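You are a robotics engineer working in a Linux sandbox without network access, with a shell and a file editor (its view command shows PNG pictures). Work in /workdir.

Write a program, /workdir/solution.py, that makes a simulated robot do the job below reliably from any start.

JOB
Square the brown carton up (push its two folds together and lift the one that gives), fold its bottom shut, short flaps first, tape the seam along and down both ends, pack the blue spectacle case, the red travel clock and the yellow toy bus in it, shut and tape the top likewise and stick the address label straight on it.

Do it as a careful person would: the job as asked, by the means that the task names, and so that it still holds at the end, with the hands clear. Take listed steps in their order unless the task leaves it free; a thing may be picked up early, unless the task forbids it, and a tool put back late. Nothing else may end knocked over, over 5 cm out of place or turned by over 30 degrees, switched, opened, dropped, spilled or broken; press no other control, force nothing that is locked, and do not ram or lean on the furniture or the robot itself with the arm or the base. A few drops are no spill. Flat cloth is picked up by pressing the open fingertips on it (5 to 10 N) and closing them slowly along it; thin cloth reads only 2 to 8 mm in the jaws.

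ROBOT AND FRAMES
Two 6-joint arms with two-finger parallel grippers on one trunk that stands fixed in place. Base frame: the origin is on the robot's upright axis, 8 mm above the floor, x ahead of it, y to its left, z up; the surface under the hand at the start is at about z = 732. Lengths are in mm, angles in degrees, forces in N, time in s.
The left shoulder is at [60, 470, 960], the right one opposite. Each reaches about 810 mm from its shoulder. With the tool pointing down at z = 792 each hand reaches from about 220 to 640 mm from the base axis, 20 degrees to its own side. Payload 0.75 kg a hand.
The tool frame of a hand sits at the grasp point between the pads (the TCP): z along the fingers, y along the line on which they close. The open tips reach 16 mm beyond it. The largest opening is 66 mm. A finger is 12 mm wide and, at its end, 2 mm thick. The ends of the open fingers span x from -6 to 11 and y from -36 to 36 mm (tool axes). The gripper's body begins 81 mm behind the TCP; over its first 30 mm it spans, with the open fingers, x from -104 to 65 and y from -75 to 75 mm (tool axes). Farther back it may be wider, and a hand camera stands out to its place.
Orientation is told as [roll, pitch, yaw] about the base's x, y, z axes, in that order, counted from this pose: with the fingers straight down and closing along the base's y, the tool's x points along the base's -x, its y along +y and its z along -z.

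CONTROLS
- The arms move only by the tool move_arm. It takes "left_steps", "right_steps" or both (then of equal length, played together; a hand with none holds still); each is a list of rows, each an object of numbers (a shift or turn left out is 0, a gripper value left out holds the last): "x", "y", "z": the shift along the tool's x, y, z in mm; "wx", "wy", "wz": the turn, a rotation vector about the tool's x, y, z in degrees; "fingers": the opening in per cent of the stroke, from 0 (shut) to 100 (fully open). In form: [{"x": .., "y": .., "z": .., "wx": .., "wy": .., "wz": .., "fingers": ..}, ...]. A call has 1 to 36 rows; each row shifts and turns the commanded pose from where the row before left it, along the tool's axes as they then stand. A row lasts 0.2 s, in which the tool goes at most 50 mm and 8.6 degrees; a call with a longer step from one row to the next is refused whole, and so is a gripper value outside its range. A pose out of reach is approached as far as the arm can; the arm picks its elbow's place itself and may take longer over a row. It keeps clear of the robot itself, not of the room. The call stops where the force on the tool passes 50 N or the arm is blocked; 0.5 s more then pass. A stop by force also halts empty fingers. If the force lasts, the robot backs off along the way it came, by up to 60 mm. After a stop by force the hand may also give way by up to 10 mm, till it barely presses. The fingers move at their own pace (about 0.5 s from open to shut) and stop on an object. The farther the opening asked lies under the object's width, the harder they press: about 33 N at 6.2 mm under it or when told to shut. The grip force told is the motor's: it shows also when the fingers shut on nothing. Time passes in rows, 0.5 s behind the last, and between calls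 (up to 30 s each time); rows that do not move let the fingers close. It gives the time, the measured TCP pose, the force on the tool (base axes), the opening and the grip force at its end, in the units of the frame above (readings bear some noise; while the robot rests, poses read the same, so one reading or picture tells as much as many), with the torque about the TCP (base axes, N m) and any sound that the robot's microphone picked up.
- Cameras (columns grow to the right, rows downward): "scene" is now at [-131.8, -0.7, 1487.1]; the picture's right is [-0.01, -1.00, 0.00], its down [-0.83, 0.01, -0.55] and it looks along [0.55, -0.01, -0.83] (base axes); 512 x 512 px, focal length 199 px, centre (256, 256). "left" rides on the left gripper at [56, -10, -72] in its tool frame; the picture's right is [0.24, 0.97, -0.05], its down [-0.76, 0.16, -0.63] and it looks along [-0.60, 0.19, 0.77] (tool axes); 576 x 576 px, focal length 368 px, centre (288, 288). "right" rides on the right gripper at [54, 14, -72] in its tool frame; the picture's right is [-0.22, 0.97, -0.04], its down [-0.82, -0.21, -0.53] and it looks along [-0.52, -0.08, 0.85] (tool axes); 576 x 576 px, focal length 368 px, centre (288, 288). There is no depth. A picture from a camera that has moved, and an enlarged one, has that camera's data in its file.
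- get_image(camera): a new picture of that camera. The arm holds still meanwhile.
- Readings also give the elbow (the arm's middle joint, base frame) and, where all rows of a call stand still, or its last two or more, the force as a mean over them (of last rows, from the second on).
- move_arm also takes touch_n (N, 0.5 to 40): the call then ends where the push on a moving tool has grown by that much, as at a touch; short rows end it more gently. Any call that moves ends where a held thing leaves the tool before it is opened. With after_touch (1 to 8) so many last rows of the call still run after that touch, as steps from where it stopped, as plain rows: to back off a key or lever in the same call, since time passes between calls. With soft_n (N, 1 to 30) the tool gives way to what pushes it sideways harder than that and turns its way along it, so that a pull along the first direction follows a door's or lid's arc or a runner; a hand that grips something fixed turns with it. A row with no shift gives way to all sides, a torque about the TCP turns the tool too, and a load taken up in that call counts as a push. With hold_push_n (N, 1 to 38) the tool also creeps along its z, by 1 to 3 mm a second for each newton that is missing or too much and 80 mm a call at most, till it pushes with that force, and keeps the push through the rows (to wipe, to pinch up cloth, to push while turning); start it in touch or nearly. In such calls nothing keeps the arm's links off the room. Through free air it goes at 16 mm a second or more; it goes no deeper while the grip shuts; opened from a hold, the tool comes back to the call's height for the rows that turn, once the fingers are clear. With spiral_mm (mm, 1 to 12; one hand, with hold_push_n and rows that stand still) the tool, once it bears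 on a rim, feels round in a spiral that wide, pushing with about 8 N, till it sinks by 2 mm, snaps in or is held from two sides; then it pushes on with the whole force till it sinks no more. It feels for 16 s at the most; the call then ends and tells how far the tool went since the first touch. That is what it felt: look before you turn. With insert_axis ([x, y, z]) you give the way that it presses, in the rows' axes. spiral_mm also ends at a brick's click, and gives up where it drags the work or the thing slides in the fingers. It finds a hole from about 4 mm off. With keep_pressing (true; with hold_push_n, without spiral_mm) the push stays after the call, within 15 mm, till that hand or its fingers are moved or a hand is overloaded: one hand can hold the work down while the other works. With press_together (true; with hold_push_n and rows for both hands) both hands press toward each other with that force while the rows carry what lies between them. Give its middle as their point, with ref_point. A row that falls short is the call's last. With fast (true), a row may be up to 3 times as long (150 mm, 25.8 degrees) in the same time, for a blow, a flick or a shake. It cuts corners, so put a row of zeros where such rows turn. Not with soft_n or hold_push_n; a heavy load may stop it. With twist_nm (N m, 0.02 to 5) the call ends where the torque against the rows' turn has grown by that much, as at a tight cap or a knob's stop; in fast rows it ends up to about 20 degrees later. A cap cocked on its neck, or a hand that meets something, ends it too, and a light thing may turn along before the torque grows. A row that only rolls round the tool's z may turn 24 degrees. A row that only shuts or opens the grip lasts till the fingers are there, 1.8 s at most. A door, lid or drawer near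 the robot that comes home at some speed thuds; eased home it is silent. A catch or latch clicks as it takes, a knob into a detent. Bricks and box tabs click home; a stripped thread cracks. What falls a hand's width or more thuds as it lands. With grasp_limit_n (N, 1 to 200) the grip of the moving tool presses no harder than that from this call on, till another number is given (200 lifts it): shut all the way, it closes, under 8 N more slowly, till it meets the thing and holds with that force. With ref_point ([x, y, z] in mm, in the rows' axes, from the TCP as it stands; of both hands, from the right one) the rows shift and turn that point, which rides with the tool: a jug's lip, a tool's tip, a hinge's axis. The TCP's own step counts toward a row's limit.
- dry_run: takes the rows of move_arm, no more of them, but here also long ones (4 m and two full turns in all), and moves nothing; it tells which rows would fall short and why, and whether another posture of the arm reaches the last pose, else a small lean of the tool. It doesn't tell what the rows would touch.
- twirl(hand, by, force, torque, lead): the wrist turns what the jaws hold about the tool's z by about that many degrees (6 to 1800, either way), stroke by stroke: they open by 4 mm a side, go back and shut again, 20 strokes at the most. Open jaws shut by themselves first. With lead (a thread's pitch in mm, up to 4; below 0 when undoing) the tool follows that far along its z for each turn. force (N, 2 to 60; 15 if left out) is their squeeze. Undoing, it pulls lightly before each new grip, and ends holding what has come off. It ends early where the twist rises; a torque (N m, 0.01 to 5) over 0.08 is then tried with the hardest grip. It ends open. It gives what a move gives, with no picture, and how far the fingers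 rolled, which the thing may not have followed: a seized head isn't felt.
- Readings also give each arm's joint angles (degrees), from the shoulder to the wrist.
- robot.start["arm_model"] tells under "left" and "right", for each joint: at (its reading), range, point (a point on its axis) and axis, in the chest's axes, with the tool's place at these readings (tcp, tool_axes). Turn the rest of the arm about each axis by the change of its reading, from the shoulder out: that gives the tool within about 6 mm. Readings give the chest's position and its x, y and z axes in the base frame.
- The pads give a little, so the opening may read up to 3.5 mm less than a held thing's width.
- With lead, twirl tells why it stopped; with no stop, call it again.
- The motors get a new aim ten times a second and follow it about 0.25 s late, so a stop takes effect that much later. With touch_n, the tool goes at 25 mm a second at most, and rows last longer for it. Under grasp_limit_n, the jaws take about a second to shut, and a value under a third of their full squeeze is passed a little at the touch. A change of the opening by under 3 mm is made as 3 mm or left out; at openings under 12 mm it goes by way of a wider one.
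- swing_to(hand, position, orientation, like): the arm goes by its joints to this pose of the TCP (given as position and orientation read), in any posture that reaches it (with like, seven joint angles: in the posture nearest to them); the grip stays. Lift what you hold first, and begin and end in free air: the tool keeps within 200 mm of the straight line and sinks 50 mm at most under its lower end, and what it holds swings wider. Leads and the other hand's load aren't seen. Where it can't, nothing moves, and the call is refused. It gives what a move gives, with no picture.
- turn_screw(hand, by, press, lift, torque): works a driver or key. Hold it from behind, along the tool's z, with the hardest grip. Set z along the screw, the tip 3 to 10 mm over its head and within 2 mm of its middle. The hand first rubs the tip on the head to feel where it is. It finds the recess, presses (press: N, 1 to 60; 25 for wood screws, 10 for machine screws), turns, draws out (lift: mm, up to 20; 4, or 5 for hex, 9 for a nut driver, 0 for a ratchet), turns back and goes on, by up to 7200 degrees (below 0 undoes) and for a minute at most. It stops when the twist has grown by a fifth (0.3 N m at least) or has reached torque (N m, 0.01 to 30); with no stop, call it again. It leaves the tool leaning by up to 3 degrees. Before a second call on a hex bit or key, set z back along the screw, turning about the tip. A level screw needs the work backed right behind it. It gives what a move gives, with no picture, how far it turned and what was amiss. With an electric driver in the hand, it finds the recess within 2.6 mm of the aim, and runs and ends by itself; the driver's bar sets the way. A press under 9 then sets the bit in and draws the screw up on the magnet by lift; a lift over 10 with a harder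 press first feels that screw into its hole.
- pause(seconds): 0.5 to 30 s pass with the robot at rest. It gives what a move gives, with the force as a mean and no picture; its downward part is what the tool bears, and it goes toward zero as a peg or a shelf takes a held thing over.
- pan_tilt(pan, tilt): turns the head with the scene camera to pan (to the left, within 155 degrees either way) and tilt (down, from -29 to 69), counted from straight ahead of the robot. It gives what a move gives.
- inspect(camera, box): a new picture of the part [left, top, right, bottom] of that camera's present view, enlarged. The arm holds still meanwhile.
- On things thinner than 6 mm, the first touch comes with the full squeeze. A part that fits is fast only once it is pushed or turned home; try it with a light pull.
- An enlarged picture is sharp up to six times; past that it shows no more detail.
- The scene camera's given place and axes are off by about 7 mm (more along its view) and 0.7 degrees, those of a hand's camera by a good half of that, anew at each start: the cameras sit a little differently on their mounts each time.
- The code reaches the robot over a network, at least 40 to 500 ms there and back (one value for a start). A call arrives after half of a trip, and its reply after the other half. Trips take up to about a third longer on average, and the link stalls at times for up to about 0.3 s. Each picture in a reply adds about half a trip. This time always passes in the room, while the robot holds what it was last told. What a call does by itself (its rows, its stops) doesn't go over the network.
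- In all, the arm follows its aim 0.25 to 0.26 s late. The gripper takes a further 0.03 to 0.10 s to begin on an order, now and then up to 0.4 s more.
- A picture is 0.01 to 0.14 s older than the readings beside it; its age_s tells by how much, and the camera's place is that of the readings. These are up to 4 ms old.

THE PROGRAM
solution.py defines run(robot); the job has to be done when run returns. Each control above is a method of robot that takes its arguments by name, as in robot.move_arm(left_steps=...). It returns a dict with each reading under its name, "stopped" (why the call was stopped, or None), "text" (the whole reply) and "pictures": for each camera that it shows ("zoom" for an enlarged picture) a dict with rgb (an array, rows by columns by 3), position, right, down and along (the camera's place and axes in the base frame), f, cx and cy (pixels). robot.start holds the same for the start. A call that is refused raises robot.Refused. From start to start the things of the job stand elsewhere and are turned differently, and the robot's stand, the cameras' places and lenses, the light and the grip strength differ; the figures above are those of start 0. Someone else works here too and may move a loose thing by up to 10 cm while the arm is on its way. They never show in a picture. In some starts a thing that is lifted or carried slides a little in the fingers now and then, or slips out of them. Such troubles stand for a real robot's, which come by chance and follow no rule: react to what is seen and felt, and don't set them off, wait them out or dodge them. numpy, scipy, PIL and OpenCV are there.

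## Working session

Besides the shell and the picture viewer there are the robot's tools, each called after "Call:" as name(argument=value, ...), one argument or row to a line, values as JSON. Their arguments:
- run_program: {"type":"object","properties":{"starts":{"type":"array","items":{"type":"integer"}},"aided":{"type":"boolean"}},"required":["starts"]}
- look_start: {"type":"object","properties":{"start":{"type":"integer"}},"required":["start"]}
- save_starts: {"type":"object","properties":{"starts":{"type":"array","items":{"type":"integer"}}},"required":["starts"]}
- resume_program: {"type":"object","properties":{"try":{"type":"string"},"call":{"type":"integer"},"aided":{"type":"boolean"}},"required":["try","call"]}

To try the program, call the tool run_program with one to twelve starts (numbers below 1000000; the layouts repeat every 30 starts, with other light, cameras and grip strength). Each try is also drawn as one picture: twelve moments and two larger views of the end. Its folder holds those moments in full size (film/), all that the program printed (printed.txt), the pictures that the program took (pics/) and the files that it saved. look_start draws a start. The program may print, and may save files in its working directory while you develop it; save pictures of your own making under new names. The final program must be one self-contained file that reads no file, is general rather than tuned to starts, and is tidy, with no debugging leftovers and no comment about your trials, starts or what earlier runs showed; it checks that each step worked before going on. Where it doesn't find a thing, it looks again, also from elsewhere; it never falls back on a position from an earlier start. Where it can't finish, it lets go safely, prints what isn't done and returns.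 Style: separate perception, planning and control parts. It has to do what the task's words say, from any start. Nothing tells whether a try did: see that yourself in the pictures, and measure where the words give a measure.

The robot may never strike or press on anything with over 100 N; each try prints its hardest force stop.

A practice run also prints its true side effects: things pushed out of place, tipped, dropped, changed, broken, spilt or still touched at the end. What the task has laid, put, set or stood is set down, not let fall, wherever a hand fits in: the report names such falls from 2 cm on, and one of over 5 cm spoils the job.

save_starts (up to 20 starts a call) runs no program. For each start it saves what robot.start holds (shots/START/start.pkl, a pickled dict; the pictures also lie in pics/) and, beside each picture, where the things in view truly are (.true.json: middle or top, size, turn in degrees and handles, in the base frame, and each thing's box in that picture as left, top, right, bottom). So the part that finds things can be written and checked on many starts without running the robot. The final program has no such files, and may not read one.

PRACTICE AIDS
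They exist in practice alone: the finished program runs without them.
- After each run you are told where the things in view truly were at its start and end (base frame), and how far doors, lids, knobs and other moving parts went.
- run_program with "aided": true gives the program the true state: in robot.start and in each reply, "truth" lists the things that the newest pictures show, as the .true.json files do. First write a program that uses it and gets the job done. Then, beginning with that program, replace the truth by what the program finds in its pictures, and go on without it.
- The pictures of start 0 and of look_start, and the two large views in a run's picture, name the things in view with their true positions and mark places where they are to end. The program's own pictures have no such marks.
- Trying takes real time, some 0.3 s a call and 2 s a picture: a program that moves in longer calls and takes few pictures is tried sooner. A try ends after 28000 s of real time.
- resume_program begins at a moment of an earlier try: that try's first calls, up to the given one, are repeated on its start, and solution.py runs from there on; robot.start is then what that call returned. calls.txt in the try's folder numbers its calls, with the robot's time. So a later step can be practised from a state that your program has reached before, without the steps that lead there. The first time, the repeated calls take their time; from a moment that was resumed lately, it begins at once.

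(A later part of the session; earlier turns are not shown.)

```bash
cd /workdir && cat src/r_job.py && cat tmp/cart_standing.txt
```

```text
class GunHandling(Folding):
    """Taking the tape gun in the right hand, and putting it back."""

    gun_home, gun_is_out = None, False      # where the gun belongs, and whether it has been taken from there
    gun_taken = gun_seat = None             # the tool's pose in the gun's frame: as taken, and as last seen or felt

    def gun_is_home(self):
        gun, home = self.scene.things[GUN], self.gun_home
        return home and norm(gun.middle - home.middle) < 28 and gun.pose.gap(home.pose)[1] < 16

    def take_gun(self, grasp):
        gun = self.scene.things[GUN]
        self.straddle('right', GUN, gun_way(gun, grasp)[0], gun.kind.handle_width + 28)
        self.grasp('right', GUN, gun_load(grasp), gun.kind.handle_width)
        if not (self.gun_is_out or self.gun_is_home()):
            self.gun_home = gun
        self.gun_is_out, self.gun_taken, self.gun_seat = True, grasp, grasp
        self.shift({'right': 50 * UP}, step=20)
        self.check_hold('right')

    def lay_gun(self, goal):
        tool, *away = gun_way(goal, self.gun_taken)
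        self.travel('right', tool.shifted(50 * UP))
        self.set_down('right', tool, 11)
        self.release('right', min(self.arms['right'].width + 32, WIDEST))
        self.scene.things[GUN] = goal
        self.rig.move(step=15, right=away)

    def move_gun(self, plan):
        """Lay the gun elsewhere by a plan. If there is none, slide it to where it can be grasped."""
        if plan:
            grasp, goal = plan.option
            self.take_gun(grasp)
            return self.lay_gun(goal)
        pull = plan_gun_pull(self.scene, self.scene.things[GUN])
        if not pull:
            raise Trouble('the tape gun is out of reach')
        moved, way = pull.option
        self.drag({'right': way}, 11)
        self.scene.things[GUN] = moved

    def find_gun(self):
        """Find the gun. If it has fallen on another side than its plate, turn it back by one side."""
        self.park('left')
        scene, gun = self.scene, self.find(GUN)
        if gun.kind is GUN:
            return gun
        way = plan_toppling(scene, gun).option
        if way:
            self.travel('right', way[0], 0)
            self.rig.move(step=8, touch_n=15, right=way)
            scene.things[GUN] = toppled(gun)
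        else:
            kind = GUN_TIPPED if gun.kind is GUN_ON_FACE else gun.kind
            self.move_gun(plan_gun_rest(scene, carrying_grasps(scene, gun), kind,
                                        lambda moved: plan_toppling(scene, moved).slack))
        raise Mishap('the tape gun had to be turned over')

    @persistent
    def wield_gun(self):
        """Hold the gun upright beside the carton and see how it sits in the jaws."""
        arm, scene = self.arms['right'], self.scene
        if 'right' not in self.held:
            gun = self.find_gun()
            plan = plan_gun_grasp(scene, gun)
            if not plan:
                grasps = carrying_grasps(scene, gun)
                self.move_gun(plan_gun_rest(scene, grasps, GUN, lambda moved: gun_slack(scene, moved, gun_grasp()))
                              or plan_gun_rest(scene, grasps))
                raise Mishap('the tape gun had to be laid ready')
            self.take_gun(plan.option)
            self.pass_halt()
        self.travel('right', BESIDE_RIGHT_END.goal(scene.carton, self.gun_seat).pose)
        gun = self.from_elsewhere(lambda: scene.look_at_gun(arm.pose @ gun_grasp().inverse()))
        if gun:
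            self.gun_seat = gun.inverse() @ arm.pose
            arm.load = gun_load(self.gun_seat)
        if not gun or taping_slack(scene.carton, scene.boxes(), self.gun_seat) <= 0:
            self.put_gun_down()
            raise Mishap('the tape gun has turned in the jaws')

    def pass_halt(self):
        halt = plan_gun_halt(self.scene, self.gun_seat)
        if halt:
            self.travel('right', halt.option)

    def put_gun_down(self):
        if 'right' in self.held:
            grasps = [self.gun_taken]
            plan = plan_gun_move(self.scene, grasps, self.gun_home) or plan_gun_rest(self.scene, grasps)
            if not plan:
                raise Trouble('there is no place for the tape gun')
            self.pass_halt()
            self.lay_gun(plan.option[1])

    @persistent
    def put_gun_back(self):
        self.put_gun_down()
        scene, gun = self.scene, self.find_gun()
        if not self.gun_is_home():
            grasps, homing = (carrying_grasps(scene, each) for each in (gun, self.gun_home))
            self.move_gun(plan_gun_move(scene, grasps, self.gun_home)
                          or plan_gun_rest(scene, grasps, GUN, lambda moved: plan_gun_move(scene, homing, moved).slack)
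                          or plan_gun_rest(scene, grasps))
            raise Mishap('the tape gun was not at its place')
        self.gun_is_out = False


class Taping(GunHandling):
    """Taping the seam with the gun in the right hand, while the left holds the carton."""

    half_taped = False

    def hold_down(self, planner):
        """Press on the long flaps with the left hand till they lie flat."""
        above, down = planner(self.scene.carton, self.scene.boxes()).needed
        self.travel('left', above.pose, above.width)
        for more in (0, 6, 12):
            self.rig.move(step=8, rest=1, left=down._replace(push=down.push - more * UP))
            if abs(self.arms['left'].shortfall[2]) < 6:
                return
        raise Mishap('the long flaps do not lie flat')

    def press_roller(self, tracks, effort):
        """Roll along some tracks; correct the gun's seat by where the carton is felt, and tell by how much."""
        arm, carton = self.arms['right'], self.scene.carton
        rolled = self.rig.move(step=6, turn=3, right=[track.goal(carton, self.gun_seat, effort) for track in tracks])
        self.check_hold('right')
        gun, inward = arm.pose @ self.gun_seat.inverse(), tracks[-1].inward(carton)
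        sunk = tracks[-1].sunk(carton, gun)
        felt = gun.shifted(-sunk * inward)
        log('sunk', round(sunk, 1), f0(felt.at(ROLLER) - arm.pose.at(arm.load.contact)))
        aside = norm(np.cross(arm.shortfall, inward))
        if not rolled or aside > 18 or norm(felt.at(ROLLER) - arm.pose.at(arm.load.contact)) > 28:
            raise Mishap('the roller has left its way')
        self.gun_seat = felt.inverse() @ arm.pose
        return sunk

    def roll_along(self, stretches):
        """Go over each stretch again, and harder, if the roller has hardly borne or no tape is heard to come off."""
        for stretch in stretches:
            self.rig.heard.clear()
            if self.press_roller(stretch, 1.0) > 4 or 'rip' not in self.rig.heard:
                for _ in range(2):
                    if self.press_roller(stretch[-2:], 1.2) < 4:
                        break

    def cut_tape(self):
        for track in CUTS:
            if 'snap' not in self.rig.heard[-1:]:
                self.rig.move(step=8, turn=2, right=track.goal(self.scene.carton, self.gun_seat, 0.7))

    @persistent
    def draw_tape(self):
        scene = self.scene
        if self.half_taped:
            self.park('left')
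            shapes = [scene.carton._replace(flaps=vec(angle, 90, angle, 90)) for angle in (48, 90)]
            self.find_carton(scene.carton, ['left'], shear=0, shapes=shapes)
        if least(functools.partial(closing_slacks, scene, boxes=scene.boxes(but=[GUN])))(scene.carton) <= 0:
            if self.gun_is_out:
                self.put_gun_back()
            self.settle(closing_slacks)
        carton = scene.carton
        self.wield_gun()
        self.travel('left', *plan_seam_hold(carton, scene.boxes()).needed[0][:2])
        self.check_unmoved(self.find_carton(carton, ['left'], shear=0).base, carton.base)
        scene.carton, self.half_taped = carton, True
        self.hold_down(plan_seam_hold)
        self.rig.move(step=12, right=[track.goal(carton, self.gun_seat) for track in ONTO_RIGHT_END])
        self.roll_along(UP_AND_OVER)
        scene.carton = carton = carton._replace(flaps=np.full(4, 90.0))
        self.shift({'left': 30 * UP}, step=10)
        self.hold_down(plan_side_hold)
        self.roll_along(ON_AND_DOWN)
        self.cut_tape()
        self.rig.move(step=16, right=[track.goal(carton, self.gun_seat) for track in BACK_OVER])
        self.shift({'left': 30 * UP}, step=10)
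        self.half_taped = False

    def check_tape(self):
        plan = plan_end_view(self.look_over(self.scene.carton), self.scene.boxes())
        if not self.scene.seam_is_taped():
            raise Mishap('the tape has gaps')
        if plan:
            self.travel('right', plan.option, WIDEST)
            if not self.scene.right_end_is_taped(self.rig.hand_view('right')):
                raise Mishap('the tape does not reach down the right end')

    @persistent
    def tape_seam(self):
        self.draw_tape()
        self.put_gun_back()
        self.check_tape()


class Packing(Taping):
    """Putting the items in."""

    @persistent
    def pack_item(self, kind):
        scene = self.scene
        if self.scene.is_packed(kind):
            scene.taken.add(kind)
            return
        self.settle(filling_slacks)
        plan = plan_packing(scene, self.find(kind))
        if not plan:
            self.put_aside(kind)
            raise Mishap(f'the {kind.name} had to be laid ready')
        thing, lean = plan.option
        grasp = item_grasp(thing, lean)
        self.pick_up(thing, grasp)
        for _ in range(3):
            planned = scene.carton
            if packing_slack(planned, scene.fixtures(), thing, lean) <= 0:
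                self.put_down(thing, thing.pose, grasp)
                raise Mishap('the carton has been moved out of reach')
            high, entering, low, tool = packing_way(planned, thing, lean)
            self.travel('left', high)
            if self.find_carton(planned, shear=0).base.gap(planned.base)[0] < 10 and not self.stood_back:
                break
        self.rig.move(step=12, left=[entering, low])
        self.check_hold('left')
        self.set_down('left', tool, 16)
        self.release('left', min(self.arms['left'].width + 11, WIDEST))
        self.rig.move(step=10, left=[tool @ upright(0, 0, -35, 0), entering, high])
        self.look_over(planned)
        if not scene.is_packed(kind):
            raise Mishap(f'the {kind.name} is not in the carton')
        scene.taken.add(kind)

    def pack(self):
        for kind in ITEMS:
            self.pack_item(kind)


class Labelling(Packing):
    """Sticking the label on: the left hand lays it down, the right one presses it."""

    @persistent
    def take_label(self):
        self.look_over(self.scene.carton)
        self.find(LABEL)
        grip = plan_label(self.scene, self.settle(labelling_slacks), self.scene.boxes()).needed
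        near, before, *onto, peeled, lifted = grip.taking(self.scene)
        self.travel('left', near, 30)
        if self.scene.is_gone(LABEL):
            raise Mishap('the label is not where it was')
        self.rig.move(step=6, left=[before, *onto])
        self.rig.grip(left=0)
        self.rig.move(step=6, left=[peeled, lifted])
        return grip

    def bring_label(self, grip):
        """Carry the label to above its place on the carton; gives that place."""
        for _ in range(3):
            carton, boxes = self.scene.carton, self.scene.boxes()
            if min(laying_slack(carton, boxes, grip), plan_smoothing(carton, boxes).slack) <= 0:
                raise Trouble('the carton has been moved out of reach')
            self.arms['left'].load = HELD_LABEL
            self.travel('left', grip.laying(carton.rim @ LABEL_PLACE)[0])
            self.arms['left'].load = NO_LOAD
            if self.find_carton(carton, ['right'], shear=0).base.gap(carton.base)[0] < 10:
                break
        return self.scene.carton.rim @ LABEL_PLACE

    @persistent
    def lay_label(self):
        """Lay the label on the carton, anew if it lies askew; gives the poses by which the hand lets go of it."""
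        grip = self.take_label()
        aim = place = self.bring_label(grip)
        for tries_left in (2, 1, 0):
            self.rig.move(step=5, left=grip.laying(aim))
            seen = self.from_elsewhere(lambda: self.scene.look_at_label(place))
            if seen and (abs(seen.yaw - place.yaw) < 3 or not tries_left):
                return grip.leaving(aim)
            self.rig.move(step=5, left=grip.laying(aim)[::-1])
            if not seen:
                raise Mishap('the label has not come along')
            aim = place @ seen.inverse() @ aim

    def dab(self, spots, width, stay=False):
        """Press both right fingertips on the label at some spots along it."""
        carton = self.scene.carton
        axes = plan_smoothing(carton, self.scene.boxes()).needed
        goals = [Goal(tip_pose((carton.rim @ LABEL_PLACE).at((x, 0, height)), axes), width, -force * UP)
                 for x in spots for height, force in ((9, 0), (0, 0), (0, 10), (0, 10), (0, 10), (0, 0), (9, 0))]
        if norm(self.arms['right'].tip - goals[0].pose.p) > 60:
            self.travel('right', goals[0].pose.shifted(40 * UP), width)
        self.rig.move(step=8, right=goals[:-2] if stay else goals)

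    def stick_label(self):
        leaving = self.lay_label()
        self.dab((40, 14, -8), 44, stay=True)
        self.rig.grip(left=9)
        self.rig.move(step=4, left=leaving)
        self.shift({'right': 9 * UP}, step=8)
        self.dab(steps(48, 16), 54)
        self.dab(-steps(48, 16), 18)
        self.withdraw('right', 60)
        place = self.look_over(self.scene.carton).rim @ LABEL_PLACE
        seen = self.from_elsewhere(lambda: self.scene.look_at_label(place))
        if not seen or abs(seen.yaw - place.yaw) > 5:
            raise Trouble('the label does not lie straight on the carton')
```

```bash
cd /workdir && cat src/k_plan_pack.py && grep -n "def hand_points" -A12 src/b_robot.py && grep -n "def hand_solids" -A14 src/b_robot.py && grep -n "from_above" src/*.py | wc -l; cat tmp/cart_standing.txt
```

```text
# ======================================================================================
# Planning: packing and labelling
# ======================================================================================

# Each item's place across the carton and over the table, and the cant that lets the hand past the walls.
# The case and the bus lie side by side, the clock on both of them.
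PACKED = {CASE: (22, 9, 10), BUS: (-36, 12, -14), CLOCK: (-6, 46, 0)}
PACKING_LEANS = (20, 24, 28, 31)


def packed_pose(carton, thing, lean):
    """Where an item is set down. Along the carton it lies so that the leaning hand is midway between the ends."""
    y, z, cant = PACKED[thing.kind]
    x = min(1.7 * lean - 31, 7 if thing.kind is CLOCK else LENGTH / 2 - thing.size[0] / 2 - 9)
    return carton.base @ Pose(vec(x, y, z), rot_x(cant))


def packing_way(carton, thing, lean):
    """The left hand's poses from above the flaps down to an item's place."""
    tool = packed_pose(carton, thing, lean) @ item_grasp(thing, lean)
    return [raised('left', tool, 195), raised('left', tool, 120), tool.shifted(30 * UP), tool]


def packing_slack(carton, boxes, thing, lean):
    return Room('left', boxes).slack(packing_way(carton, thing, lean)[2:])


def plan_packing(scene, thing):
    """The item, turned as the left hand is to take it, and the hand's lean."""
    room = Room('left', scene.boxes(but=[thing.kind]) + [scene.carton.box, scene.top(12)])

    def slacks(option):
        yield room.slack(from_above(option[0].pose @ item_grasp(*option)), 6)
        yield packing_slack(scene.carton, scene.fixtures(), *option)

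    return best_of(((alike, lean) for lean in PACKING_LEANS for alike in thing.turns()), least(slacks))


def hemmed_in(scene, site):
    """The items that can be moved now, but could not be picked up with the open carton at a site."""
    then = scene.imagined(site._replace(flaps=vec(SPREAD, 0, SPREAD, 0)))
    return [thing.kind for thing in scene.lying(ITEMS)
            if not plan_item_grasp(then, thing) and (plan_item_grasp(scene, thing) or plan_pull(scene, thing))]


LABEL_HELD = 17.0                   # how much of the label's free end is between the fingers
LABEL_PLACE = upright(0, 20, BOARD, 0)      # in the rim's frame
HELD_LABEL = Load([Box(upright(0, 0, 0, 0), vec(-45, -30, 0), vec(45, 30, 115))], 0.0, TIP, TIP)


class LabelGrip(namedtuple('LabelGrip', 'turn lean roll')):
    """How the left hand pinches the label's free end. That end is stiff, so the leaning fingers hold it a little high."""

    def poses(self, label, shifts):
        axes = tool_axes(0, self.lean, self.roll) @ rot_y(self.turn)
        return [label @ tip_pose((LABEL_HELD - LABEL_LENGTH / 2 + x, 0, z), axes) for x, z in shifts]

    def taking(self, scene):
        label = scene.things[LABEL].pose.shifted(FEEDER_HEIGHT * UP)
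        return self.poses(label, ((-40, 40), (-36, -1), (0, -1), (0, 5), (-10, 16), (-20, 80)))

    def laying(self, place):
        """From above and then in an arc about the label's far end, which comes down first."""
        free = LABEL_LENGTH - LABEL_HELD
        arc = [(free * (1 - cos(angle)), free * sin(angle) + 2) for angle in (30, 20, 10, 3)]
        return self.poses(place, [(arc[0][0], 100)] + arc)

    def leaving(self, place):
        return self.poses(place, ((0, 5), (-30, 5), (-45, 20), (-60, 70)))


def plan_label(scene, carton, boxes):
    at_feeder = Room('left', [box for box in boxes if box.pose is not scene.feeder.pose] + [carton.box, scene.top()], 30)

    def slacks(grip):
        yield at_feeder.slack(grip.taking(scene))
        yield laying_slack(carton, boxes, grip)

    return best_of((LabelGrip(*values) for values in around(either_way(45, 15), (65, 58), (90, -90))), least(slacks))


def laying_slack(carton, boxes, grip):
    place = carton.rim @ LABEL_PLACE
    return Room('left', boxes, 0).slack(grip.laying(place) + grip.leaving(place))


def plan_smoothing(carton, boxes):
    """Tool axes with which both right fingertips reach all over the label."""
    room = Room('right', boxes, 50)
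    spots = (carton.rim @ LABEL_PLACE).at(np.outer((-0.5, 0.5), LABEL_LENGTH * EX))
    return best_of((tool_axes(carton.base.yaw + 180 - turn, lean, roll) for turn, (lean, roll) in
                    around((0, 25), ((15, 180), (45, 0), (25, 180)))),
                   lambda axes: room.slack([tip_pose(spot, axes) for spot in spots]))


def filling_slacks(scene, carton, boxes):
    """What has to hold for the carton to be packed, shut and taped where it stands."""
    spread = carton._replace(flaps=vec(SPREAD, 0, SPREAD, 0))
    yield Blocks(boxes).gaps(spread.outline()).min() / 20
    yield best_of(PACKING_LEANS, lambda lean: packing_slack(carton, boxes, scene.things[CASE], lean)).slack
    yield plan_spreading(carton, boxes).slack
    yield from closing_slacks(scene, spread, boxes)


def labelling_slacks(scene, carton, boxes):
    yield standing_slack(scene, carton)
    yield Blocks(boxes).gaps(carton.outline()).min() / 20
    yield plan_smoothing(carton, boxes).slack
    yield plan_label(scene, carton, boxes).slack


73:def hand_points(width):
74-    """Points all over a hand, in tool axes."""
75-    return np.vstack([edge_points(piece) for piece in hand_solids(upright(0, 0, 0, 0), width)])
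76-
77-
78-def link_box(start, end, radius):
79-    along = unit(end - start)
80-    axes = rot_z(heading(along)) @ rot_y(heading((along[2], norm(along[:2]))))
81-    return Box(Pose(start, axes), vec(-radius, -radius, -radius), vec(radius, radius, norm(end - start) + 0.6 * radius))
82-
83-
84-class Load(namedtuple('Load', 'boxes weight centre contact')):
85-    """What a hand carries, in tool axes, and the point with which it pushes on things."""
48:def hand_solids(tool, width):
49-    """The convex pieces of a hand, each as its corners."""
50-    pieces = [finger_hull(width, side, 62) for side in (1, -1)]
51-    pieces += [box_corners((-26, side * width / 2, -81), (22, side * (width / 2 + 27), -46)) for side in (1, -1)]
52-    return [tool.at(piece) for piece in pieces + [box_corners(*block) for block in HAND_BLOCKS]]
53-
54-
55-def hand_boxes(tool):
56-    fingers = ((-22, -55, -81), (20, 55, TIP[2]))
57-    return [Box(tool, vec(*low), vec(*high)) for low, high in HAND_BLOCKS + [fingers]]
58-
59-
60-def edge_points(corners, spacing=22):
61-    """Points along the twelve edges of a solid whose corners are ordered as a box's."""
62-    points = [corners]
6
```

```bash
cd /workdir && grep -n "^class Box" -A62 src/a_geom.py; grep -n "FEEDER_HEIGHT" src/e_things.py | head -2; cat dev/sub.py; cat tmp/cart_standing.txt
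```

```text
115:class Box(namedtuple('Box', 'pose low high')):
116-    """A block, given by two opposite corners in a frame."""
117-
118-    def corners(self):
119-        return self.pose.at(box_corners(self.low, self.high))
120-
121-    def distance(self, points):
122-        """How far each point is from the block; negative inside it."""
123-        local = self.pose.local(points)
124-        beyond = np.maximum(self.low - local, local - self.high)
125-        return np.linalg.norm(np.maximum(beyond, 0), axis=-1) + np.minimum(beyond.max(-1), 0)
126-
127-
128-class Blocks:
129-    """Several boxes, to be tested against many points at once."""
130-
131-    def __init__(self, boxes):
132-        self.axes = np.array([box.pose.R for box in boxes])
133-        self.middles = np.array([box.pose.at((box.low + box.high) / 2) for box in boxes])[:, None]
134-        self.halves = np.array([(box.high - box.low) / 2 for box in boxes])[:, None]
135-
136-    def gaps(self, points):
137-        """For each box, how far the nearest point is from it; negative if one is inside."""
138-        beyond = np.abs((points - self.middles) @ self.axes) - self.halves
139-        return (np.sqrt((np.maximum(beyond, 0) ** 2).sum(2)) + np.minimum(beyond.max(2), 0)).min(1)
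140-
141-    def hide(self, eye, points):
142-        """Which points lie behind a box, seen from an eye."""
143-        origin, rays = (eye - self.middles) @ self.axes, (points - eye) @ self.axes + 1e-9
144-        inset = np.sign(rays) * (self.halves - 0.3)
145-        enter, leave = ((-inset - origin) / rays).max(2), ((inset - origin) / rays).min(2)
146-        return (enter < np.minimum(leave, 1)).any(0)
147-
148-
149-def standing_box(pose, length, width, height):
150-    return Box(pose, vec(-length / 2, -width / 2, 0), vec(length / 2, width / 2, height))
151-
152-
153-class Trouble(Exception):
154-    """A step of the job cannot be carried on."""
155-
156-
157-class Mishap(Trouble):
158-    """Something has been moved, missed or lost from the fingers, and the step can begin anew."""
159-
160-
37:LABEL_LENGTH, LABEL_WIDTH, FEEDER_HEIGHT = 114.0, 76.0, 75.0
38:LABEL = Kind('address label', [grid((-57, 57), (-38, 38), (FEEDER_HEIGHT,))],
def sub(f,a,b,n=1):
    import glob
    f=glob.glob('/workdir/src/'+f+'*')[0]; s=open(f).read(); assert s.count(a)>=1 and (n==0 or s.count(a)==n),(f,s.count(a),a); open(f,'w').write(s.replace(a,b))
def between(f,a,b,new):
    import glob
    f=glob.glob('/workdir/src/'+f+'*')[0]; s=open(f).read(); i=s.index(a); j=s.index(b,i+1) if b else len(s); open(f,'w').write(s[:i]+new+s[j:])
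```

```bash
cd /workdir && cat > tmp/e1.py <<'EOF'
import sys; sys.path.insert(0,'dev')
from sub import *
sub('g_','''    def solids(self, kind):''','''    @property
    def overhang(self):
        """The room under the label's free end."""
        return Box(self.things[LABEL].pose, vec(-58, -38, 16), vec(0, 38, FEEDER_HEIGHT))

    def solids(self, kind):''')
sub('g_','''        label = Box(self.feeder.pose, vec(-58, -38, FEEDER_HEIGHT - 8), vec(0, 38, FEEDER_HEIGHT))
        return [board, self.feeder, label,''','''        return [board, self.feeder, self.overhang,''')
sub('i_','''    return [pose.shifted(65 * UP), pose]''','''    return [pose.shifted(65 * UP), pose.shifted(30 * UP), pose]''')
sub('i_','''def plan_item_grasp(scene, thing):
    """Any grasp, in the item's frame, with which the left hand can pick it up."""
    room = Room('left', scene.boxes(but=[thing.kind]) + [scene.carton.box, scene.top(12)])
''','''def room_for_item(scene, thing):
    return Room('left', scene.boxes(but=[thing.kind]) + [scene.carton.box, scene.top(12)])


def is_under_label(scene, thing):
    return scene.overhang.distance(thing.outline() + 20 * UP).min() < 2


def plan_item_grasp(scene, thing):
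    """Any grasp, in the item's frame, with which the left hand can pick it up."""
    if is_under_label(scene, thing):
        return Choice(None, 0.0)
    room = room_for_item(scene, thing)
''')
sub('i_','''    room = Room('left', scene.boxes(but=[thing.kind]) + [scene.carton.box, scene.top(12)])

    def slacks(moved):''','''    room = room_for_item(scene, thing)

    def slacks(moved):''')
sub('k_','''    room = Room('left', scene.boxes(but=[thing.kind]) + [scene.carton.box, scene.top(12)])

    def slacks(option):
''','''    room = room_for_item(scene, thing)

    def slacks(option):
        yield not is_under_label(scene, thing)
''')
sub('g_','''            edges.ignore(self._paper(picture, guess.middle))
''','''            edges.ignore(self._paper(picture, guess.middle))
            edges.ignore_grain()
''')
sub('g_','(0.1 if expected else 0.2)','(0.1 if expected else 0.17)')
EOF
python3 tmp/e1.py; grep -n "from_above" src/*.py; sleep 240; cat tmp/cart_standing.txt
```

```text
src/i_plan_steps.py:35:def from_above(pose):
src/i_plan_steps.py:185:    return best_of(grasps, lambda grasp: room.slack(from_above(thing.pose @ grasp), 6))
src/i_plan_steps.py:205:        yield room.slack(from_above(moved.pose @ grasp.option))
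src/i_plan_steps.py:206:        yield max(room.slack(from_above(alike.pose @ item_grasp(thing, 25))) for alike in moved.turns())
src/k_plan_pack.py:34:        yield room.slack(from_above(option[0].pose @ item_grasp(*option)), 6)
src/n_hands.py:165:        self.travel(side, from_above(pose)[0], width)
```

```bash
cd /workdir && cat src/j_plan_flaps.py | sed -n 95,265p; sleep 200; cat tmp/cart_standing.txt; pgrep -f carttest | wc -l
```

```text
def plan_seam_hold(carton, boxes):
    """The left hand presses both long flaps down, with a finger on either side of the seam."""
    spot, push = carton.rim.at((-45, 0, BOARD)), carton.base.R @ (1, 0, -15)
    return Room('left', boxes).choose(pressing(spot, tool_axes(carton.base.yaw, lean), WIDEST, push, 85)
                                      for lean in (34, 40, 28))


def plan_side_hold(carton, boxes):
    """The left hand steadies the carton from beside the seam, clear of the gun."""
    spot, push = carton.rim.at((-20, 50, BOARD)), carton.base.R @ (-2, -1.5, -18)
    return Room('left', boxes, 0).choose(pressing(spot, tool_axes(carton.base.yaw - turn, lean, -90), 0, push, 30)
                                         for turn, lean in around((60, 75), (42, 50)))


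GUN_WEIGHT, CARTON_WEIGHT, ITEM_WEIGHT = 4.7, 1.0, 0.8
GUN_LEANS = (38, 35)     # of the fingers on the handle, for the wrist to follow the whole seam


def gun_grasp(lean=GUN_LEANS[0]):
    """The tool in the gun's frame."""
    return Pose(GUN_GRIP, tool_axes(0, lean, 180))


def gun_load(grasp):
    boxes = Thing(GUN, upright(0, 0, 0, 0), np.ones(3), 0).boxes()
    return Load.held_by(grasp, boxes, GUN_WEIGHT, ROLLER)


class Track(namedtuple('Track', 'x z normal pitch off', defaults=[0.0])):
    """A point of the tape's way in the carton's rim frame, the tilt of the surface there and that of the gun.

    The roller presses on the point, or stands off it by so much."""

    FORCES = {90: 7.0, 0: 11.0, -90: 9.0}
    GIVE = 4.0      # of carton and jaws under these forces

    def gun(self, carton):
        axes = rot_y(self.pitch) @ np.column_stack([-UP, EX, -EY])
        roller = vec(self.x, 0, self.z) + (ROLLER_RADIUS + self.off) * rot_y(self.normal) @ UP
        return carton.rim @ Pose(roller - axes @ ROLLER, axes)

    def inward(self, carton):
        return -carton.rim.R @ rot_y(self.normal) @ UP

    def goal(self, carton, seat, effort=1.0):
        """The goal for the right hand, given the tool's pose in the gun's frame."""
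        force = 0.0 if self.off else effort * self.FORCES[self.normal]
        return Goal(self.gun(carton) @ seat, None, force * self.inward(carton))

    def sunk(self, carton, gun):
        """How much deeper than it can be the roller seems to be, for a pose that the gun is thought to have."""
        return (gun.at(ROLLER) - self.gun(carton).at(ROLLER)) @ self.inward(carton) - self.GIVE


BESIDE_RIGHT_END = Track(END, -10, 90, 6, 45)
ONTO_RIGHT_END = [Track(END, -56, 90, 6, off) for off in (30, 8)]
# The tape's way, in stretches that are each long enough for the tape to be heard coming off the roll.
UP_AND_OVER = [[Track(END, -56, 90, 6), Track(END, -39, 90, 6)],
               [Track(END, -39, 90, 6), Track(END, -10, 90, 6)],
               [Track(END, 24, 90, 6), Track(END - 13, BOARD, 0, 3, 7), Track(END - 13, BOARD, 0, 3), Track(60, BOARD, 0, 1)],
               [Track(60, BOARD, 0, 1), Track(15, BOARD, 0, 0)]]
ON_AND_DOWN = [[Track(15, BOARD, 0, 0), Track(-35, BOARD, 0, -14)],
               [Track(-35, BOARD, 0, -14), Track(-85, BOARD, 0, -30)],
               [Track(-END - 20, BOARD, 0, -44), Track(-END, -14, -90, -52), Track(-END, -33, -90, -52)],
               [Track(-END, -33, -90, -52), Track(-END, -58, -90, -52)]]
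CUTS = [Track(-END, -58, -90, pitch) for pitch in (-34, -26)]      # tilted back, the gun sets its blade on the tape
BACK_OVER = [Track(-END, -54, -90, -36, 16), Track(-END, 15, -90, -34, 20), Track(-END - 15, BOARD, 0, -26, 35),
             Track(0, BOARD, 0, 0, 30), Track(END + 45, BOARD, 0, 6, 20)]


def taping_slack(carton, boxes, seat):
    ends = [stretch[-1] for stretch in UP_AND_OVER + ON_AND_DOWN]
    tracks = [ONTO_RIGHT_END[0], UP_AND_OVER[0][0], *ends, CUTS[-1], *BACK_OVER[:3]]
    return Room('right', boxes, 26, gun_load(seat)).slack([track.goal(carton, seat) for track in tracks])


def plan_gun_halt(scene, seat):
    """A pose in the open between the carton and the gun's place, with the hand upright and the roller low."""
    room = Room('right', scene.boxes(but=[GUN]) + [scene.carton.box, scene.top()], 26, gun_load(seat))
    axes = rot_z(-90) @ rot_y(GUN_LEANS[0])
    return room.choose((scene.carton.base @ Pose(vec(END + x, y, 60) - axes @ ROLLER, axes) @ seat
                        for x, y in around((110, 150, 190), (-110, -70, -30))), 25)


def plan_end_view(carton, boxes):
    """A pose from which the right hand's camera sees the end wall that the head's camera cannot."""
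    return Room('right', boxes).choose(tip_pose(carton.rim.at((END + off, 0, 25)), tool_axes(carton.base.yaw + 180, lean))
                                       for off, lean in around((70, 45), (25, 35)))


def standing_slack(scene, carton):
    """How well the carton stands on the table. At need, one corner may jut out a little."""
    return scene.edge_distance(carton.base.at(grid((-END, END), (-SIDE, SIDE), (0,)))).min() / 50 + 0.7


def closing_slacks(scene, carton, boxes):
    """What has to hold for the carton to be shut and taped where it stands."""
    yield standing_slack(scene, carton)
    yield Blocks(boxes).gaps(carton.outline()).min() / 25
    yield taping_slack(carton, boxes, gun_grasp())
    for plan in (plan_seam_hold, plan_side_hold, plan_short_flaps, plan_long_flaps):
        yield plan(carton, boxes).slack


SQUEEZE, SQUEEZE_LEANS = 9.0, (46, 42, 55, 36, 30, 70)


class Squeeze(namedtuple('Squeeze', 'frame roll lean')):
    """The carton held by its end walls: the open left fingers roll it, the shut right ones are its pivot.

    The frame is level and midway between the hands. The roll counts from where the left hand's bracket is on top.
    Either way up, that hand leans from above. Its fingers slide apart on the wall, which brings both to bear."""

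    def goal(self, side, force=0.0, off=0.0, spread=True):
        sign, lean = SIDES[side], 90 - (90 - self.lean) * cos(self.roll)
        axes = rot_x(self.roll) @ tool_axes(0, lean) if side == 'left' else tool_axes(138, 67, 55)
        spot = self.frame.at((-sign * (END + 5 * norm(axes[1:, 2]) + off), 0, 0))
        push = force * (sign * self.frame.R[:, 0] + 0.07 * UP)
        return Goal(tip_pose(spot, self.frame.R @ axes), (WIDEST - self.roll / 5) * (spread and side == 'left'), push)

    def raised(self, height):
        return self._replace(frame=self.frame.shifted(height * UP))

    def toward(self, other):
        """Holds in between, up to another one."""
        distance, angle = self.frame.gap(other.frame)
        shares = np.linspace(0, 1, int(max(distance / 60, angle / 12, abs(other.roll - self.roll) / 12)) + 2)[1:]
        return [Squeeze(self.frame.toward(other.frame, share), *((1 - share) * vec(*self[1:]) + share * vec(*other[1:])))
                for share in shares]


def plan_squeeze(carton, boxes, roll, leans=SQUEEZE_LEANS):
    """How the hands take hold of the standing carton, or let go of it."""
    def slacks(hold):
        for side in SIDES:
            yield Room(side, boxes).slack([hold.goal(side), hold.goal(side, off=18)])

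    frame = carton.tube @ upright(0, 0, 12 if carton.under else -12, carton.corner - 90)
    return best_of((Squeeze(frame, roll, lean) for lean in leans), least(slacks))


def plan_carrying(carton, site, boxes):
    """The holds through which the hands take the carton to a site, and turn it over if it is to stand on its other end."""
    over = carton.under != site.under
    firsts = [plan_squeeze(carton, boxes, 180 * over, SQUEEZE_LEANS[::order]).option for order in (1, -1)]
    last = plan_squeeze(site, boxes, 0).option
    if not (firsts[0] and last):
        return Choice(None, 0.0)
    rooms, points = {side: Room(side, boxes) for side in SIDES}, last.frame.local(site.outline())

    def way(first, x, y, height, yaw):
        level = site.base.p[2] + height
        middle = [Squeeze(upright(x, y, level, yaw), roll, 90) for roll in (180, 0) if over]
        keys = [first, first.raised(level - first.frame.p[2]), *middle, last.raised(level - last.frame.p[2]), last.raised(20)]
        return [first] + [hold for a, b in zip(keys, keys[1:]) for hold in a.toward(b)] + [last]

    def slacks(holds):
        for side, room in rooms.items():
            yield room.slack([hold.goal(side) for hold in holds])
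        for hold in holds[1:-1]:
            yield rooms['left'].blocks.gaps(hold.frame.at(points @ rot_x(hold.roll).T)).min() / 20

    if over:
        options = around(firsts, (370, 330), (-110, -60, -160), (215, 250), (-24, -15))
    else:
        options = around(firsts, [0], [0], (firsts[0].frame.p[2] + 20 - site.base.p[2], 130, 190), [0])
    return best_of((way(*values) for values in options), least(slacks))


71_0 95 | q0.35/0.07 c74 e4 | q0.31/0.04 c74 e4 T 
71_0 98 | q0.35/0.08 c74 e4 | q0.31/0.05 c74 e4 T 74
71_0 105 | q0.34/0.06 c87 e3 [-1,89,-3,89] | q0.32/0.05 c87 e3 [-1,89,-3,89] T -0
71_0 108 | q0.35/0.07 c87 e3 | q0.33/0.04 c87 e3 T 87
71_0 113 | q0.34/0.09 c86 e3 [44,90,47,92] | q0.31/0.04 c86 e3 [44,91,47,93] T 46
71_0 124 | q0.32/0.07 c86 e3 | q0.30/0.05 c86 e3 T 87
71_0 140 | q0.16/0.06 c86 e5 | q0.14/0.04 c86 e5 T 87
71_0 154 | q0.15/0.10 c86 e4 | q0.13/0.04 c86 e4 T 87
71_0 169 | q0.15/0.10 c86 e5 | q0.13/0.04 c86 e5 T 88
71_0 172 | q0.13/0.09 c86 e5 | q0.11/0.03 c86 e5 T 88
71_0 177 | q0.14/0.07 c86 e6 | q0.13/0.04 c86 e6 T 88
71_0 182 | q0.12/0.11 c86 e8 | q0.11/0.06 c86 e8 T 88
71_12 102 | q0.34/0.07 c74 e3 | q0.30/0.05 c74 e3 T 
71_12 105 | q0.33/0.04 c74 e3 | q0.28/0.04 c74 e3 T 74
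71_12 112 | q0.36/0.06 c87 e4 [1,84,-4,87] | q0.33/0.04 c87 e3 [0,84,-4,87] T 0
71_12 115 | q0.34/0.09 c87 e4 | q0.31/0.07 c87 e4 T 87
71_12 122 | q0.35/0.06 c88 e4 [1,99,-4,98] | q0.33/0.04 c88 e4 [1,99,-4,98] T 0
71_12 125 | q0.36/0.05 c88 e4 | q0.33/0.05 c88 e4 T 87
71_12 130 | q0.38/0.08 c87 e4 [46,93,45,93] | q0.34/0.06 c87 e4 [45,95,46,93] T 46
71_12 141 | q0.35/0.07 c87 e4 | q0.32/0.07 c87 e4 T 87
71_12 157 | q0.24/0.07 c87 e4 | q0.22/0.13 c87 e4 T 87
71_12 172 | q0.24/0.03 c87 e4 | q0.22/0.03 c87 e4 T 87
71_12 186 | q0.25/0.08 c87 e3 | q0.22/0.08 c87 e4 T 87
71_12 190 | q0.25/0.09 c87 e3 | q0.23/0.08 c87 e3 T 87
71_12 220 | q0.45/0.08 c85 e7 | q0.41/0.05 c85 e7 T 
71_12 225 | q0.45/0.07 c85 e7 | q0.41/0.04 c85 e7 T 
71_12 229 | q0.45/0.08 c85 e8 | q0.43/0.07 c85 e8 T 87
71_12 243 | q0.35/0.08 c92 e148 | q0.30/0.06 c92 e148 T 
71_12 246 | q0.34/0.03 c92 e148 | q0.30/0.02 c92 e148 T 87
71_12 251 | q0.39/0.06 c92 e148 [-34,1,-36,2] | q0.34/0.04 c92 e148 [-34,0,-35,2] T -34
71_12 260 | q0.36/0.05 c92 e148 | q0.30/0.02 c92 e148 T 87
71_12 269 | q0.37/0.07 c93 e149 | q0.30/0.04 c93 e148 T 
71_12 279 | q0.34/0.07 c93 e149 | q0.27/0.03 c93 e149 T 87
71_12 288 | q0.38/0.06 c93 e148 | q0.31/0.03 c93 e148 T 
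71_12 298 | q0.37/0.05 c93 e149 | q0.29/0.02 c93 e149 T 87
71_12 309 | q0.37/0.07 c92 e149 | q0.30/0.04 c92 e149 T 
71_12 313 | q0.36/0.05 c92 e149 | q0.28/0.03 c92 e149 T 87
71_12 320 | q0.38/0.04 c92 e149 [-34,76,-36,92] | q0.32/0.01 c92 e149 [-34,76,-36,92] T -34
71_12 323 | q0.37/0.04 c92 e149 | q0.28/0.01 c92 e149 T 87
71_12 330 | q0.39/0.05 c92 e149 [-34,80,-35,101] | q0.33/0.01 c92 e149 [-34,80,-35,101] T -34
71_12 333 | q0.39/0.05 c92 e149 | q0.32/0.02 c92 e149 T 87
71_12 338 | q0.37/0.09 c91 e149 [42,88,46,100] | q0.32/0.01 c91 e149 [42,88,46,100] T 
71_12 349 | q0.36/0.00 c91 e149 | q0.31/0.03 c91 e149 T 89
71_12 364 | q0.23/0.01 c91 e147 | q0.19/0.00 c91 e147 T 89
71_12 378 | q0.22/0.01 c91 e148 | q0.18/0.00 c91 e148 T 88
71_12 382 | q0.20/0.04 c91 e148 | q0.16/0.02 c91 e148 T 88
71_12 414 | q0.42/0.01 c90 e149 | q0.39/0.01 c90 e149 T 
71_12 419 | q0.43/0.01 c90 e149 | q0.39/0.00 c90 e149 T 
71_12 427 | q0.39/0.21 c90 e149 | q0.35/0.05 c90 e149 T 88
71_12 445 | q0.38/0.02 c90 e149 | q0.34/0.01 c90 e149 T 
71_22 121 | q0.31/0.05 c78 e1 | q0.28/0.04 c78 e2 T 
71_22 124 | q0.31/0.03 c78 e1 | q0.28/0.02 c78 e1 T 78
71_22 133 | q0.30/0.06 c88 e1 [-2,84,-3,88] | q0.28/0.06 c88 e1 [-2,84,-3,88] T -1
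71_22 136 | q0.29/0.07 c88 e1 | q0.26/0.07 c88 e1 T 88
71_22 143 | q0.31/0.05 c88 e2 [-1,92,-4,92] | q0.29/0.04 c88 e1 [-2,93,-3,93] T -1
71_22 146 | q0.32/0.04 c88 e1 | q0.30/0.03 c88 e1 T 87
71_22 151 | q0.36/0.04 c86 e2 [46,93,46,92] | q0.34/0.03 c87 e2 [46,93,47,92] T 47
71_3 122 | q0.32/0.01 c75 e6 | q0.30/-0.00 c75 e6 T 
71_3 125 | q0.32/0.11 c75 e6 | q0.30/0.06 c75 e6 T 75
71_3 134 | q0.29/0.04 c88 e5 [-2,87,-3,88] | q0.27/0.03 c88 e5 [-1,88,-3,89] T -1
71_3 137 | q0.29/0.00 c88 e5 | q0.28/-0.01 c88 e5 T 87
71_3 142 | q0.31/-0.00 c88 e5 [43,90,46,91] | q0.29/-0.01 c88 e5 [43,90,46,91] T 46
71_3 152 | q0.30/0.01 c88 e5 | q0.29/0.01 c88 e5 T 88
71_3 184 | q0.35/-0.02 c87 e5 | q0.34/0.04 c87 e5 T 
71_3 189 | q0.35/-0.02 c88 e5 | q0.33/-0.03 c88 e5 T 
71_3 193 | q0.34/0.03 c88 e5 | q0.33/0.02 c88 e5 T 88
71_3 211 | q0.10/0.00 c95 e118 | q0.09/-0.00 c89 e125 T 
71_3 213 | q0.10/0.00 c93 e118 | q0.09/-0.01 c93 e118 T 
71_3 218 | q0.08/-0.00 c92 e118 | q0.08/-0.01 c92 e118 T 
71_3 223 | q0.11/0.00 c94 e118 | q0.10/-0.01 c94 e118 T 
71_6 98 | q0.38/0.18 c79 e5 | q0.33/0.15 c79 e5 T 
71_6 101 | q0.36/0.10 c79 e5 | q0.31/0.09 c79 e5 T 78
71_6 108 | q0.39/0.15 c88 e4 [0,103,-1,87] | q0.36/0.14 c88 e4 [0,103,-1,87] T -1
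71_6 111 | q0.37/0.13 c88 e4 | q0.34/0.13 c88 e4 T 87
71_6 126 | q0.38/0.13 c87 e4 | q0.35/0.12 c87 e4 T 
71_6 129 | q0.38/0.09 c87 e4 | q0.34/0.08 c87 e4 T 87
71_6 134 | q0.35/0.10 c90 e4 [41,31,22,88] | q0.33/0.07 c91 e4 [41,88,22,88] T 
71_6 137 | q0.35/0.06 c90 e4 | q0.30/0.09 c90 e4 T 91
71_6 142 | q0.34/0.08 c91 e4 [47,38,50,90] | q0.32/0.05 c91 e4 [48,89,50,90] T 
71_6 178 | q0.33/0.06 c91 e4 | q0.29/0.09 c91 e4 T 91
0
```

```bash
cd /workdir && cat > tmp/e1.py <<'EOF'
import sys; sys.path.insert(0,'dev')
from sub import *
sub('g_','''        """Find the carton near a guess, else farther from it. Just where it is expected, less evidence will do.

        Where it may have any of some shapes, the one that fits best is taken."""''','''        """Find the carton near a guess, else farther from it; of several possible shapes, the one that fits best.

        A shut carton shows few edges. They will do if it is just where it is expected, or if its tape shows."""''')
sub('g_','''            if possible and quality > (0.1 if expected else 0.17) and length > 450:''','''            known = carton.shut and (expected or np.median(tape_contrast(picture, carton, *SEAM)) > 0.15)
            if possible and quality > (0.05 if known else 0.17) and length > 450:''')
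between('g_','''    def _shows_tape(self''','''    def is_packed''','''    def seam_is_taped(self):
        """Whether there is tape along the seam and down the left end."""
        picture = self.view(self.carton.middle, 180)
        return all(shows_tape(picture, self.carton, part) for part in (SEAM, LEFT_END))

''')
sub('g_','''ITEMS = (CASE, BUS, CLOCK)
''','''ITEMS = (CASE, BUS, CLOCK)
# The parts of the tape's way: their x and their z in the carton's rim frame.
SEAM, LEFT_END, RIGHT_END = (steps(96, 6), [BOARD]), ([-END], range(-50, -3)), ([END], range(-46, -3))


def tape_contrast(picture, carton, xs, zs):
    """How far the tape's yellow stands out from the board at each point of a part of its way."""
    pixels = picture.project(carton.rim.at(grid(xs, zs, (-46, -10, 10, 46))[:, (0, 2, 1)]))
    across = sample(Colours(picture, carton.middle).yellowness, pixels).reshape(-1, 4)
    return across[:, 1:3].max(1) - across[:, ::3].min(1)


def shows_tape(picture, carton, part):
    contrast = tape_contrast(picture, carton, *part)
    log('tape', f0(100 * np.percentile(contrast, (0, 50, 100))))
    return contrast.min() > max(0.15, 0.45 * np.median(contrast))
''')
sub('r_',"self.scene.right_end_is_taped(self.rig.hand_view('right'))","shows_tape(self.rig.hand_view('right'), self.scene.carton, RIGHT_END)")
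EOF
python3 tmp/e1.py; grep -n "right_end_is_taped\|_shows_tape" dev/*.py src/*.py; cat src/z_dev.py
```

```text
dev/stubs.py:13:sc.right_end_is_taped=lambda p:True


# ------------------------------------------------------------------ development harness
import pickle, json, base64, time, sys, zlib
from PIL import Image
LOG=open('log.txt','w',buffering=1)
def f1(v): return np.round(np.asarray(v, float), 1).tolist()
def f0(v): return np.round(np.asarray(v, float)).astype(int).tolist()
_print=print
def log(*a): _print(*a,file=LOG)
def print(*a): log('PRINT',*a); _print(*a)
def plain(o):
    return pickle.dumps(o)
class Spy:
    def __init__(s,robot,n=0):
        s.r=robot; s.n=n; s.start=robot.start; s.Refused=robot.Refused; s.T={}; s.t=robot.start.get('clock',0); s.fresh={}
    def __getattr__(s,name):
        def call(**k):
            try: r=getattr(s.r,name)(**k)
            except s.Refused as e:
                s.n+=1; log(f'#{s.n} REFUSED',name,e); raise
            s.n+=1; s.t=r.get('clock',s.t)
            t=r.get('truth') or []
            if r.get('pictures'):
                s.fresh={x['name']:x for x in (t['things'] if isinstance(t,dict) else t)}; s.T.update(s.fresh)
            extra=[l for l in r['text'].split('\n') if 'reach' in l or 'heard' in l]
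            if r['stopped'] or extra: log(f'#{s.n} !!',name,(r['stopped'] or '')[:150],[e[:170] for e in extra])
            return r
        return call
def short(n): return ''.join(w[0] for w in n.split()[2:])
def truth_line(T):
    c=T.get('brown carton',{})
    return ' '.join(f"{short(n)}={t['now']:.0f}" for n,t in sorted(T.items()) if 'now' in t and abs(t['now'])>1.5)+f" {c.get('centre','')} {c.get('yaw','')} {c.get('tilt','')}"
def save_pic(rig,p,tag):
    name=f'p{rig.robot.n:03d}_{tag}'
    Image.fromarray(p.rgb).save(name+'.png')
    pickle.dump(dict(cam=tuple(p.camera),f=p.focal,c=p.centre,hidden=np.packbits(p.hidden) if getattr(p,'hidden',None) is not None else None,truth=rig.robot.fresh,table=rig.calibration.table,errors=rig.calibration.errors,
        arms={h:(a.q_read,a.width) for h,a in rig.arms.items()}),open(name+'.pkl','wb'))
_raw,_view,_move=Rig.raw_view,Rig.view,Rig.move
def _raw2(s,*a):
    p=_raw(s,*a)
    if sys._getframe(1).f_code.co_name!='view': save_pic(s,p,'raw')
    return p
def _view2(s,*a):
    dump(JOB,s.robot.n)
    p=_view(s,*a); f=sys._getframe(1); tag=f.f_code.co_name.strip('<>_'); save_pic(s,p,tag); log(f'#{s.robot.n} t={s.robot.t:.0f} view {tag}<{f.f_back.f_code.co_name}',truth_line(s.robot.fresh)); return p
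def _move2(s,*a,**k):
    ok=_move(s,*a,**k); f=sys._getframe(1)
    if f.f_code.co_name in ('grip','shift'): f=f.f_back
    if f.f_code.co_name!='travel' or max(norm(x.shortfall) for h,x in s.arms.items() if h in k)>8:
        log(f'#{s.robot.n} {f.f_code.co_name}',*[f"{h[0].upper()} {f0(x.tip)} sf{f0(x.shortfall)} F{f0(x.force)} w{x.width:.0f}".replace(', ',',') for h,x in s.arms.items() if h in k])
    return ok
_hv=Rig.hand_view
def _hv2(s,side):
    dump(JOB,s.robot.n); p=_hv(s,side); save_pic(s,p,'hand'); log(f'#{s.robot.n} hand view'); return p
Rig.hand_view=_hv2
_view2.__name__='view'
Rig.raw_view,Rig.view,Rig.move=_raw2,_view2,_move2

class _P(pickle.Pickler):
    def persistent_id(s,o):
        if isinstance(o,Spy): return 'robot'
        if isinstance(o,Kind) or (isinstance(o,type) and globals().get(o.__name__) is o): return next(k for k,v in globals().items() if v is o)
class _U(pickle.Unpickler):
    def persistent_load(s,k): return s.spy if k=='robot' else globals()[k]
def dump(job,name):
    job.rig.wide_view.rgb=job.rig.wide_view.rgb[:,:1]*0
    with open(f'cp_{name}.pkl','wb') as f: _P(f).dump((job.rig.robot.n,job.__dict__))
def checkpoint(job,name):
    dump(job,name)
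    log(f'== {name} done #{job.rig.robot.n} t={job.rig.robot.t:.0f}')
_look=Scene.look_at_carton; _quality=Edges.quality
def _quality2(s,l):
    r=_quality(s,l); s.last=r; Edges.last=r; return r
def _look2(s,*a,**k):
    c=_look(s,*a,**k); pickle.dump([[tuple(x.base),*x[1:]] for x in (a[0],c or a[0])]+[{n:v for n,v in k.items() if n!='shapes'}],open(f'p{s.view.__self__.robot.n:03d}.fit','wb'))
    log('  carton q=%.2f len=%.0f'%Edges.last,*((f0(c.panels()[0].corners().mean(0)),'yaw %.1f corner %.1f'%(c.base.yaw,c.corner),f0(c.flaps)) if c else ('NONE',))); return c
Scene.look_at_carton=_look2; Edges.quality=_quality2
def run(robot):
    import io, traceback
    global JOB
    spy=Spy(robot); job=JOB=Job(spy)
    if STATE:
        u=_U(io.BytesIO(zlib.decompress(base64.b64decode(STATE)))); u.spy=spy; spy.n,d=u.load(); job.__dict__.update(d)
        for a in job.arms.values(): a.__dict__.setdefault('opening',a.width)
    for name in DEV_STEPS:
        try: (getattr(job,name) if hasattr(job,name) else lambda: globals()[name](job))()
        except Exception as e:
            log(traceback.format_exc()); print('FAILED',name,f'#{spy.n}',repr(e)[:150]); break
        checkpoint(job,name)
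```

```bash
cd /workdir && sed -i 's/^sc.right_end_is_taped=lambda p:True/shows_tape=lambda *a:True/' dev/stubs.py && sed -n 1,16p dev/stubs.py | cut -c1-150 && time OMP_NUM_THREADS=1 python3 dev/sim.py square_up: all 2>&1 | cut -c1-110 | grep -v " ok" | tail -32
```

```text
job.check_hold=lambda *a:True
sc.look_at_gun=lambda g:g
sc.seam_is_taped=lambda:True
sc.look_at_label=lambda g:Thing(LABEL,g,np.ones(3),1)
def _mk():
    done=set(); rel=job.release
    def release(side,w):
        if side=='left' and sc.carton.box.distance(job.arms['left'].tip)<0: done.add(job.held[side][0])
        rel(side,w)
    job.release=release; sc.is_packed=lambda k:k in done
_mk()
sc.is_gone=lambda k:False
shows_tape=lambda *a:True
job.rig.hand_view=lambda s:None
sc.look_at_label=lambda g:g
Track.GIVE=0
Traceback (most recent call last):
  File "/workdir/dev/sim.py", line 63, in one
    try: (getattr(job,n) if hasattr(job,n) else lambda:getattr(lib,n)(job))(); lib.log('==',n,f0(job.scene.car
         ~~~~~~~~~~~~~~~~~~~~~~~~~~~~~~~~~~~~~~~~~~~~~~~~~~~~~~~~~~~~~~~~~~^^
  File "/workdir/tmp/_all.py", line 2208, in attempts
    return step(worker, *arguments)
  File "/workdir/tmp/_all.py", line 2926, in tape_seam
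    self.check_tape()
    ~~~~~~~~~~~~~~~^^
  File "/workdir/tmp/_all.py", line 2919, in check_tape
    if not shows_tape(self.rig.hand_view('right'), self.scene.carton, RIGHT_END):
           ~~~~~~~~~~^^^^^^^^^^^^^^^^^^^^^^^^^^^^^^^^^^^^^^^^^^^^^^^^^^^^^^^^^^^
  File "/workdir/tmp/_all.py", line 1006, in shows_tape
    contrast = tape_contrast(picture, carton, *part)
  File "/workdir/tmp/_all.py", line 1000, in tape_contrast
    pixels = picture.project(carton.rim.at(grid(xs, zs, (-46, -10, 10, 46))[:, (0, 2, 1)]))
             ^^^^^^^^^^^^^^^
AttributeError: 'NoneType' object has no attribute 'project'
"""

The above exception was the direct cause of the following exception:

Traceback (most recent call last):
  File "/workdir/dev/sim.py", line 70, in <module>
    for r in (map(one,S) if V else mp.Pool(2).imap(one,S)): print(r,flush=True)
              ^^^^^^^^^^^^^^^^^^^^^^^^^^^^^^^^^^^^^^^^^^^
AttributeError: 'NoneType' object has no attribute 'project'
real	0m4.033s
user	0m6.649s
sys	0m0.198s
```

```bash
cd /workdir && grep -n "stubs" dev/sim.py | cut -c1-200; sed -i 's/^shows_tape=lambda \*a:True/lib.shows_tape=lambda *a:True/' dev/stubs.py && time OMP_NUM_THREADS=1 python3 dev/sim.py square_up: all 2>&1 | cut -c1-110 | tail -32
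```

```text
55:    exec(open('/workdir/dev/stubs.py').read(),{**vars(lib),'job':job,'sc':sc})
multiprocessing.pool.RemoteTraceback: 
"""
Traceback (most recent call last):
  File "/workdir/dev/sim.py", line 58, in one
    SAID.clear(); job=make(st); t=time.time(); names=sys.argv[1].split(','); out=''
                      ~~~~^^^^
  File "/workdir/dev/sim.py", line 55, in make
    exec(open('/workdir/dev/stubs.py').read(),{**vars(lib),'job':job,'sc':sc})
    ~~~~^^^^^^^^^^^^^^^^^^^^^^^^^^^^^^^^^^^^^^^^^^^^^^^^^^^^^^^^^^^^^^^^^^^^^^
  File "<string>", line 13, in <module>
NameError: name 'lib' is not defined
"""

The above exception was the direct cause of the following exception:

Traceback (most recent call last):
  File "/workdir/dev/sim.py", line 70, in <module>
    for r in (map(one,S) if V else mp.Pool(2).imap(one,S)): print(r,flush=True)
              ^^^^^^^^^^^^^^^^^^^^^^^^^^^^^^^^^^^^^^^^^^^
NameError: name 'lib' is not defined
real	0m0.591s
user	0m0.534s
sys	0m0.087s
```

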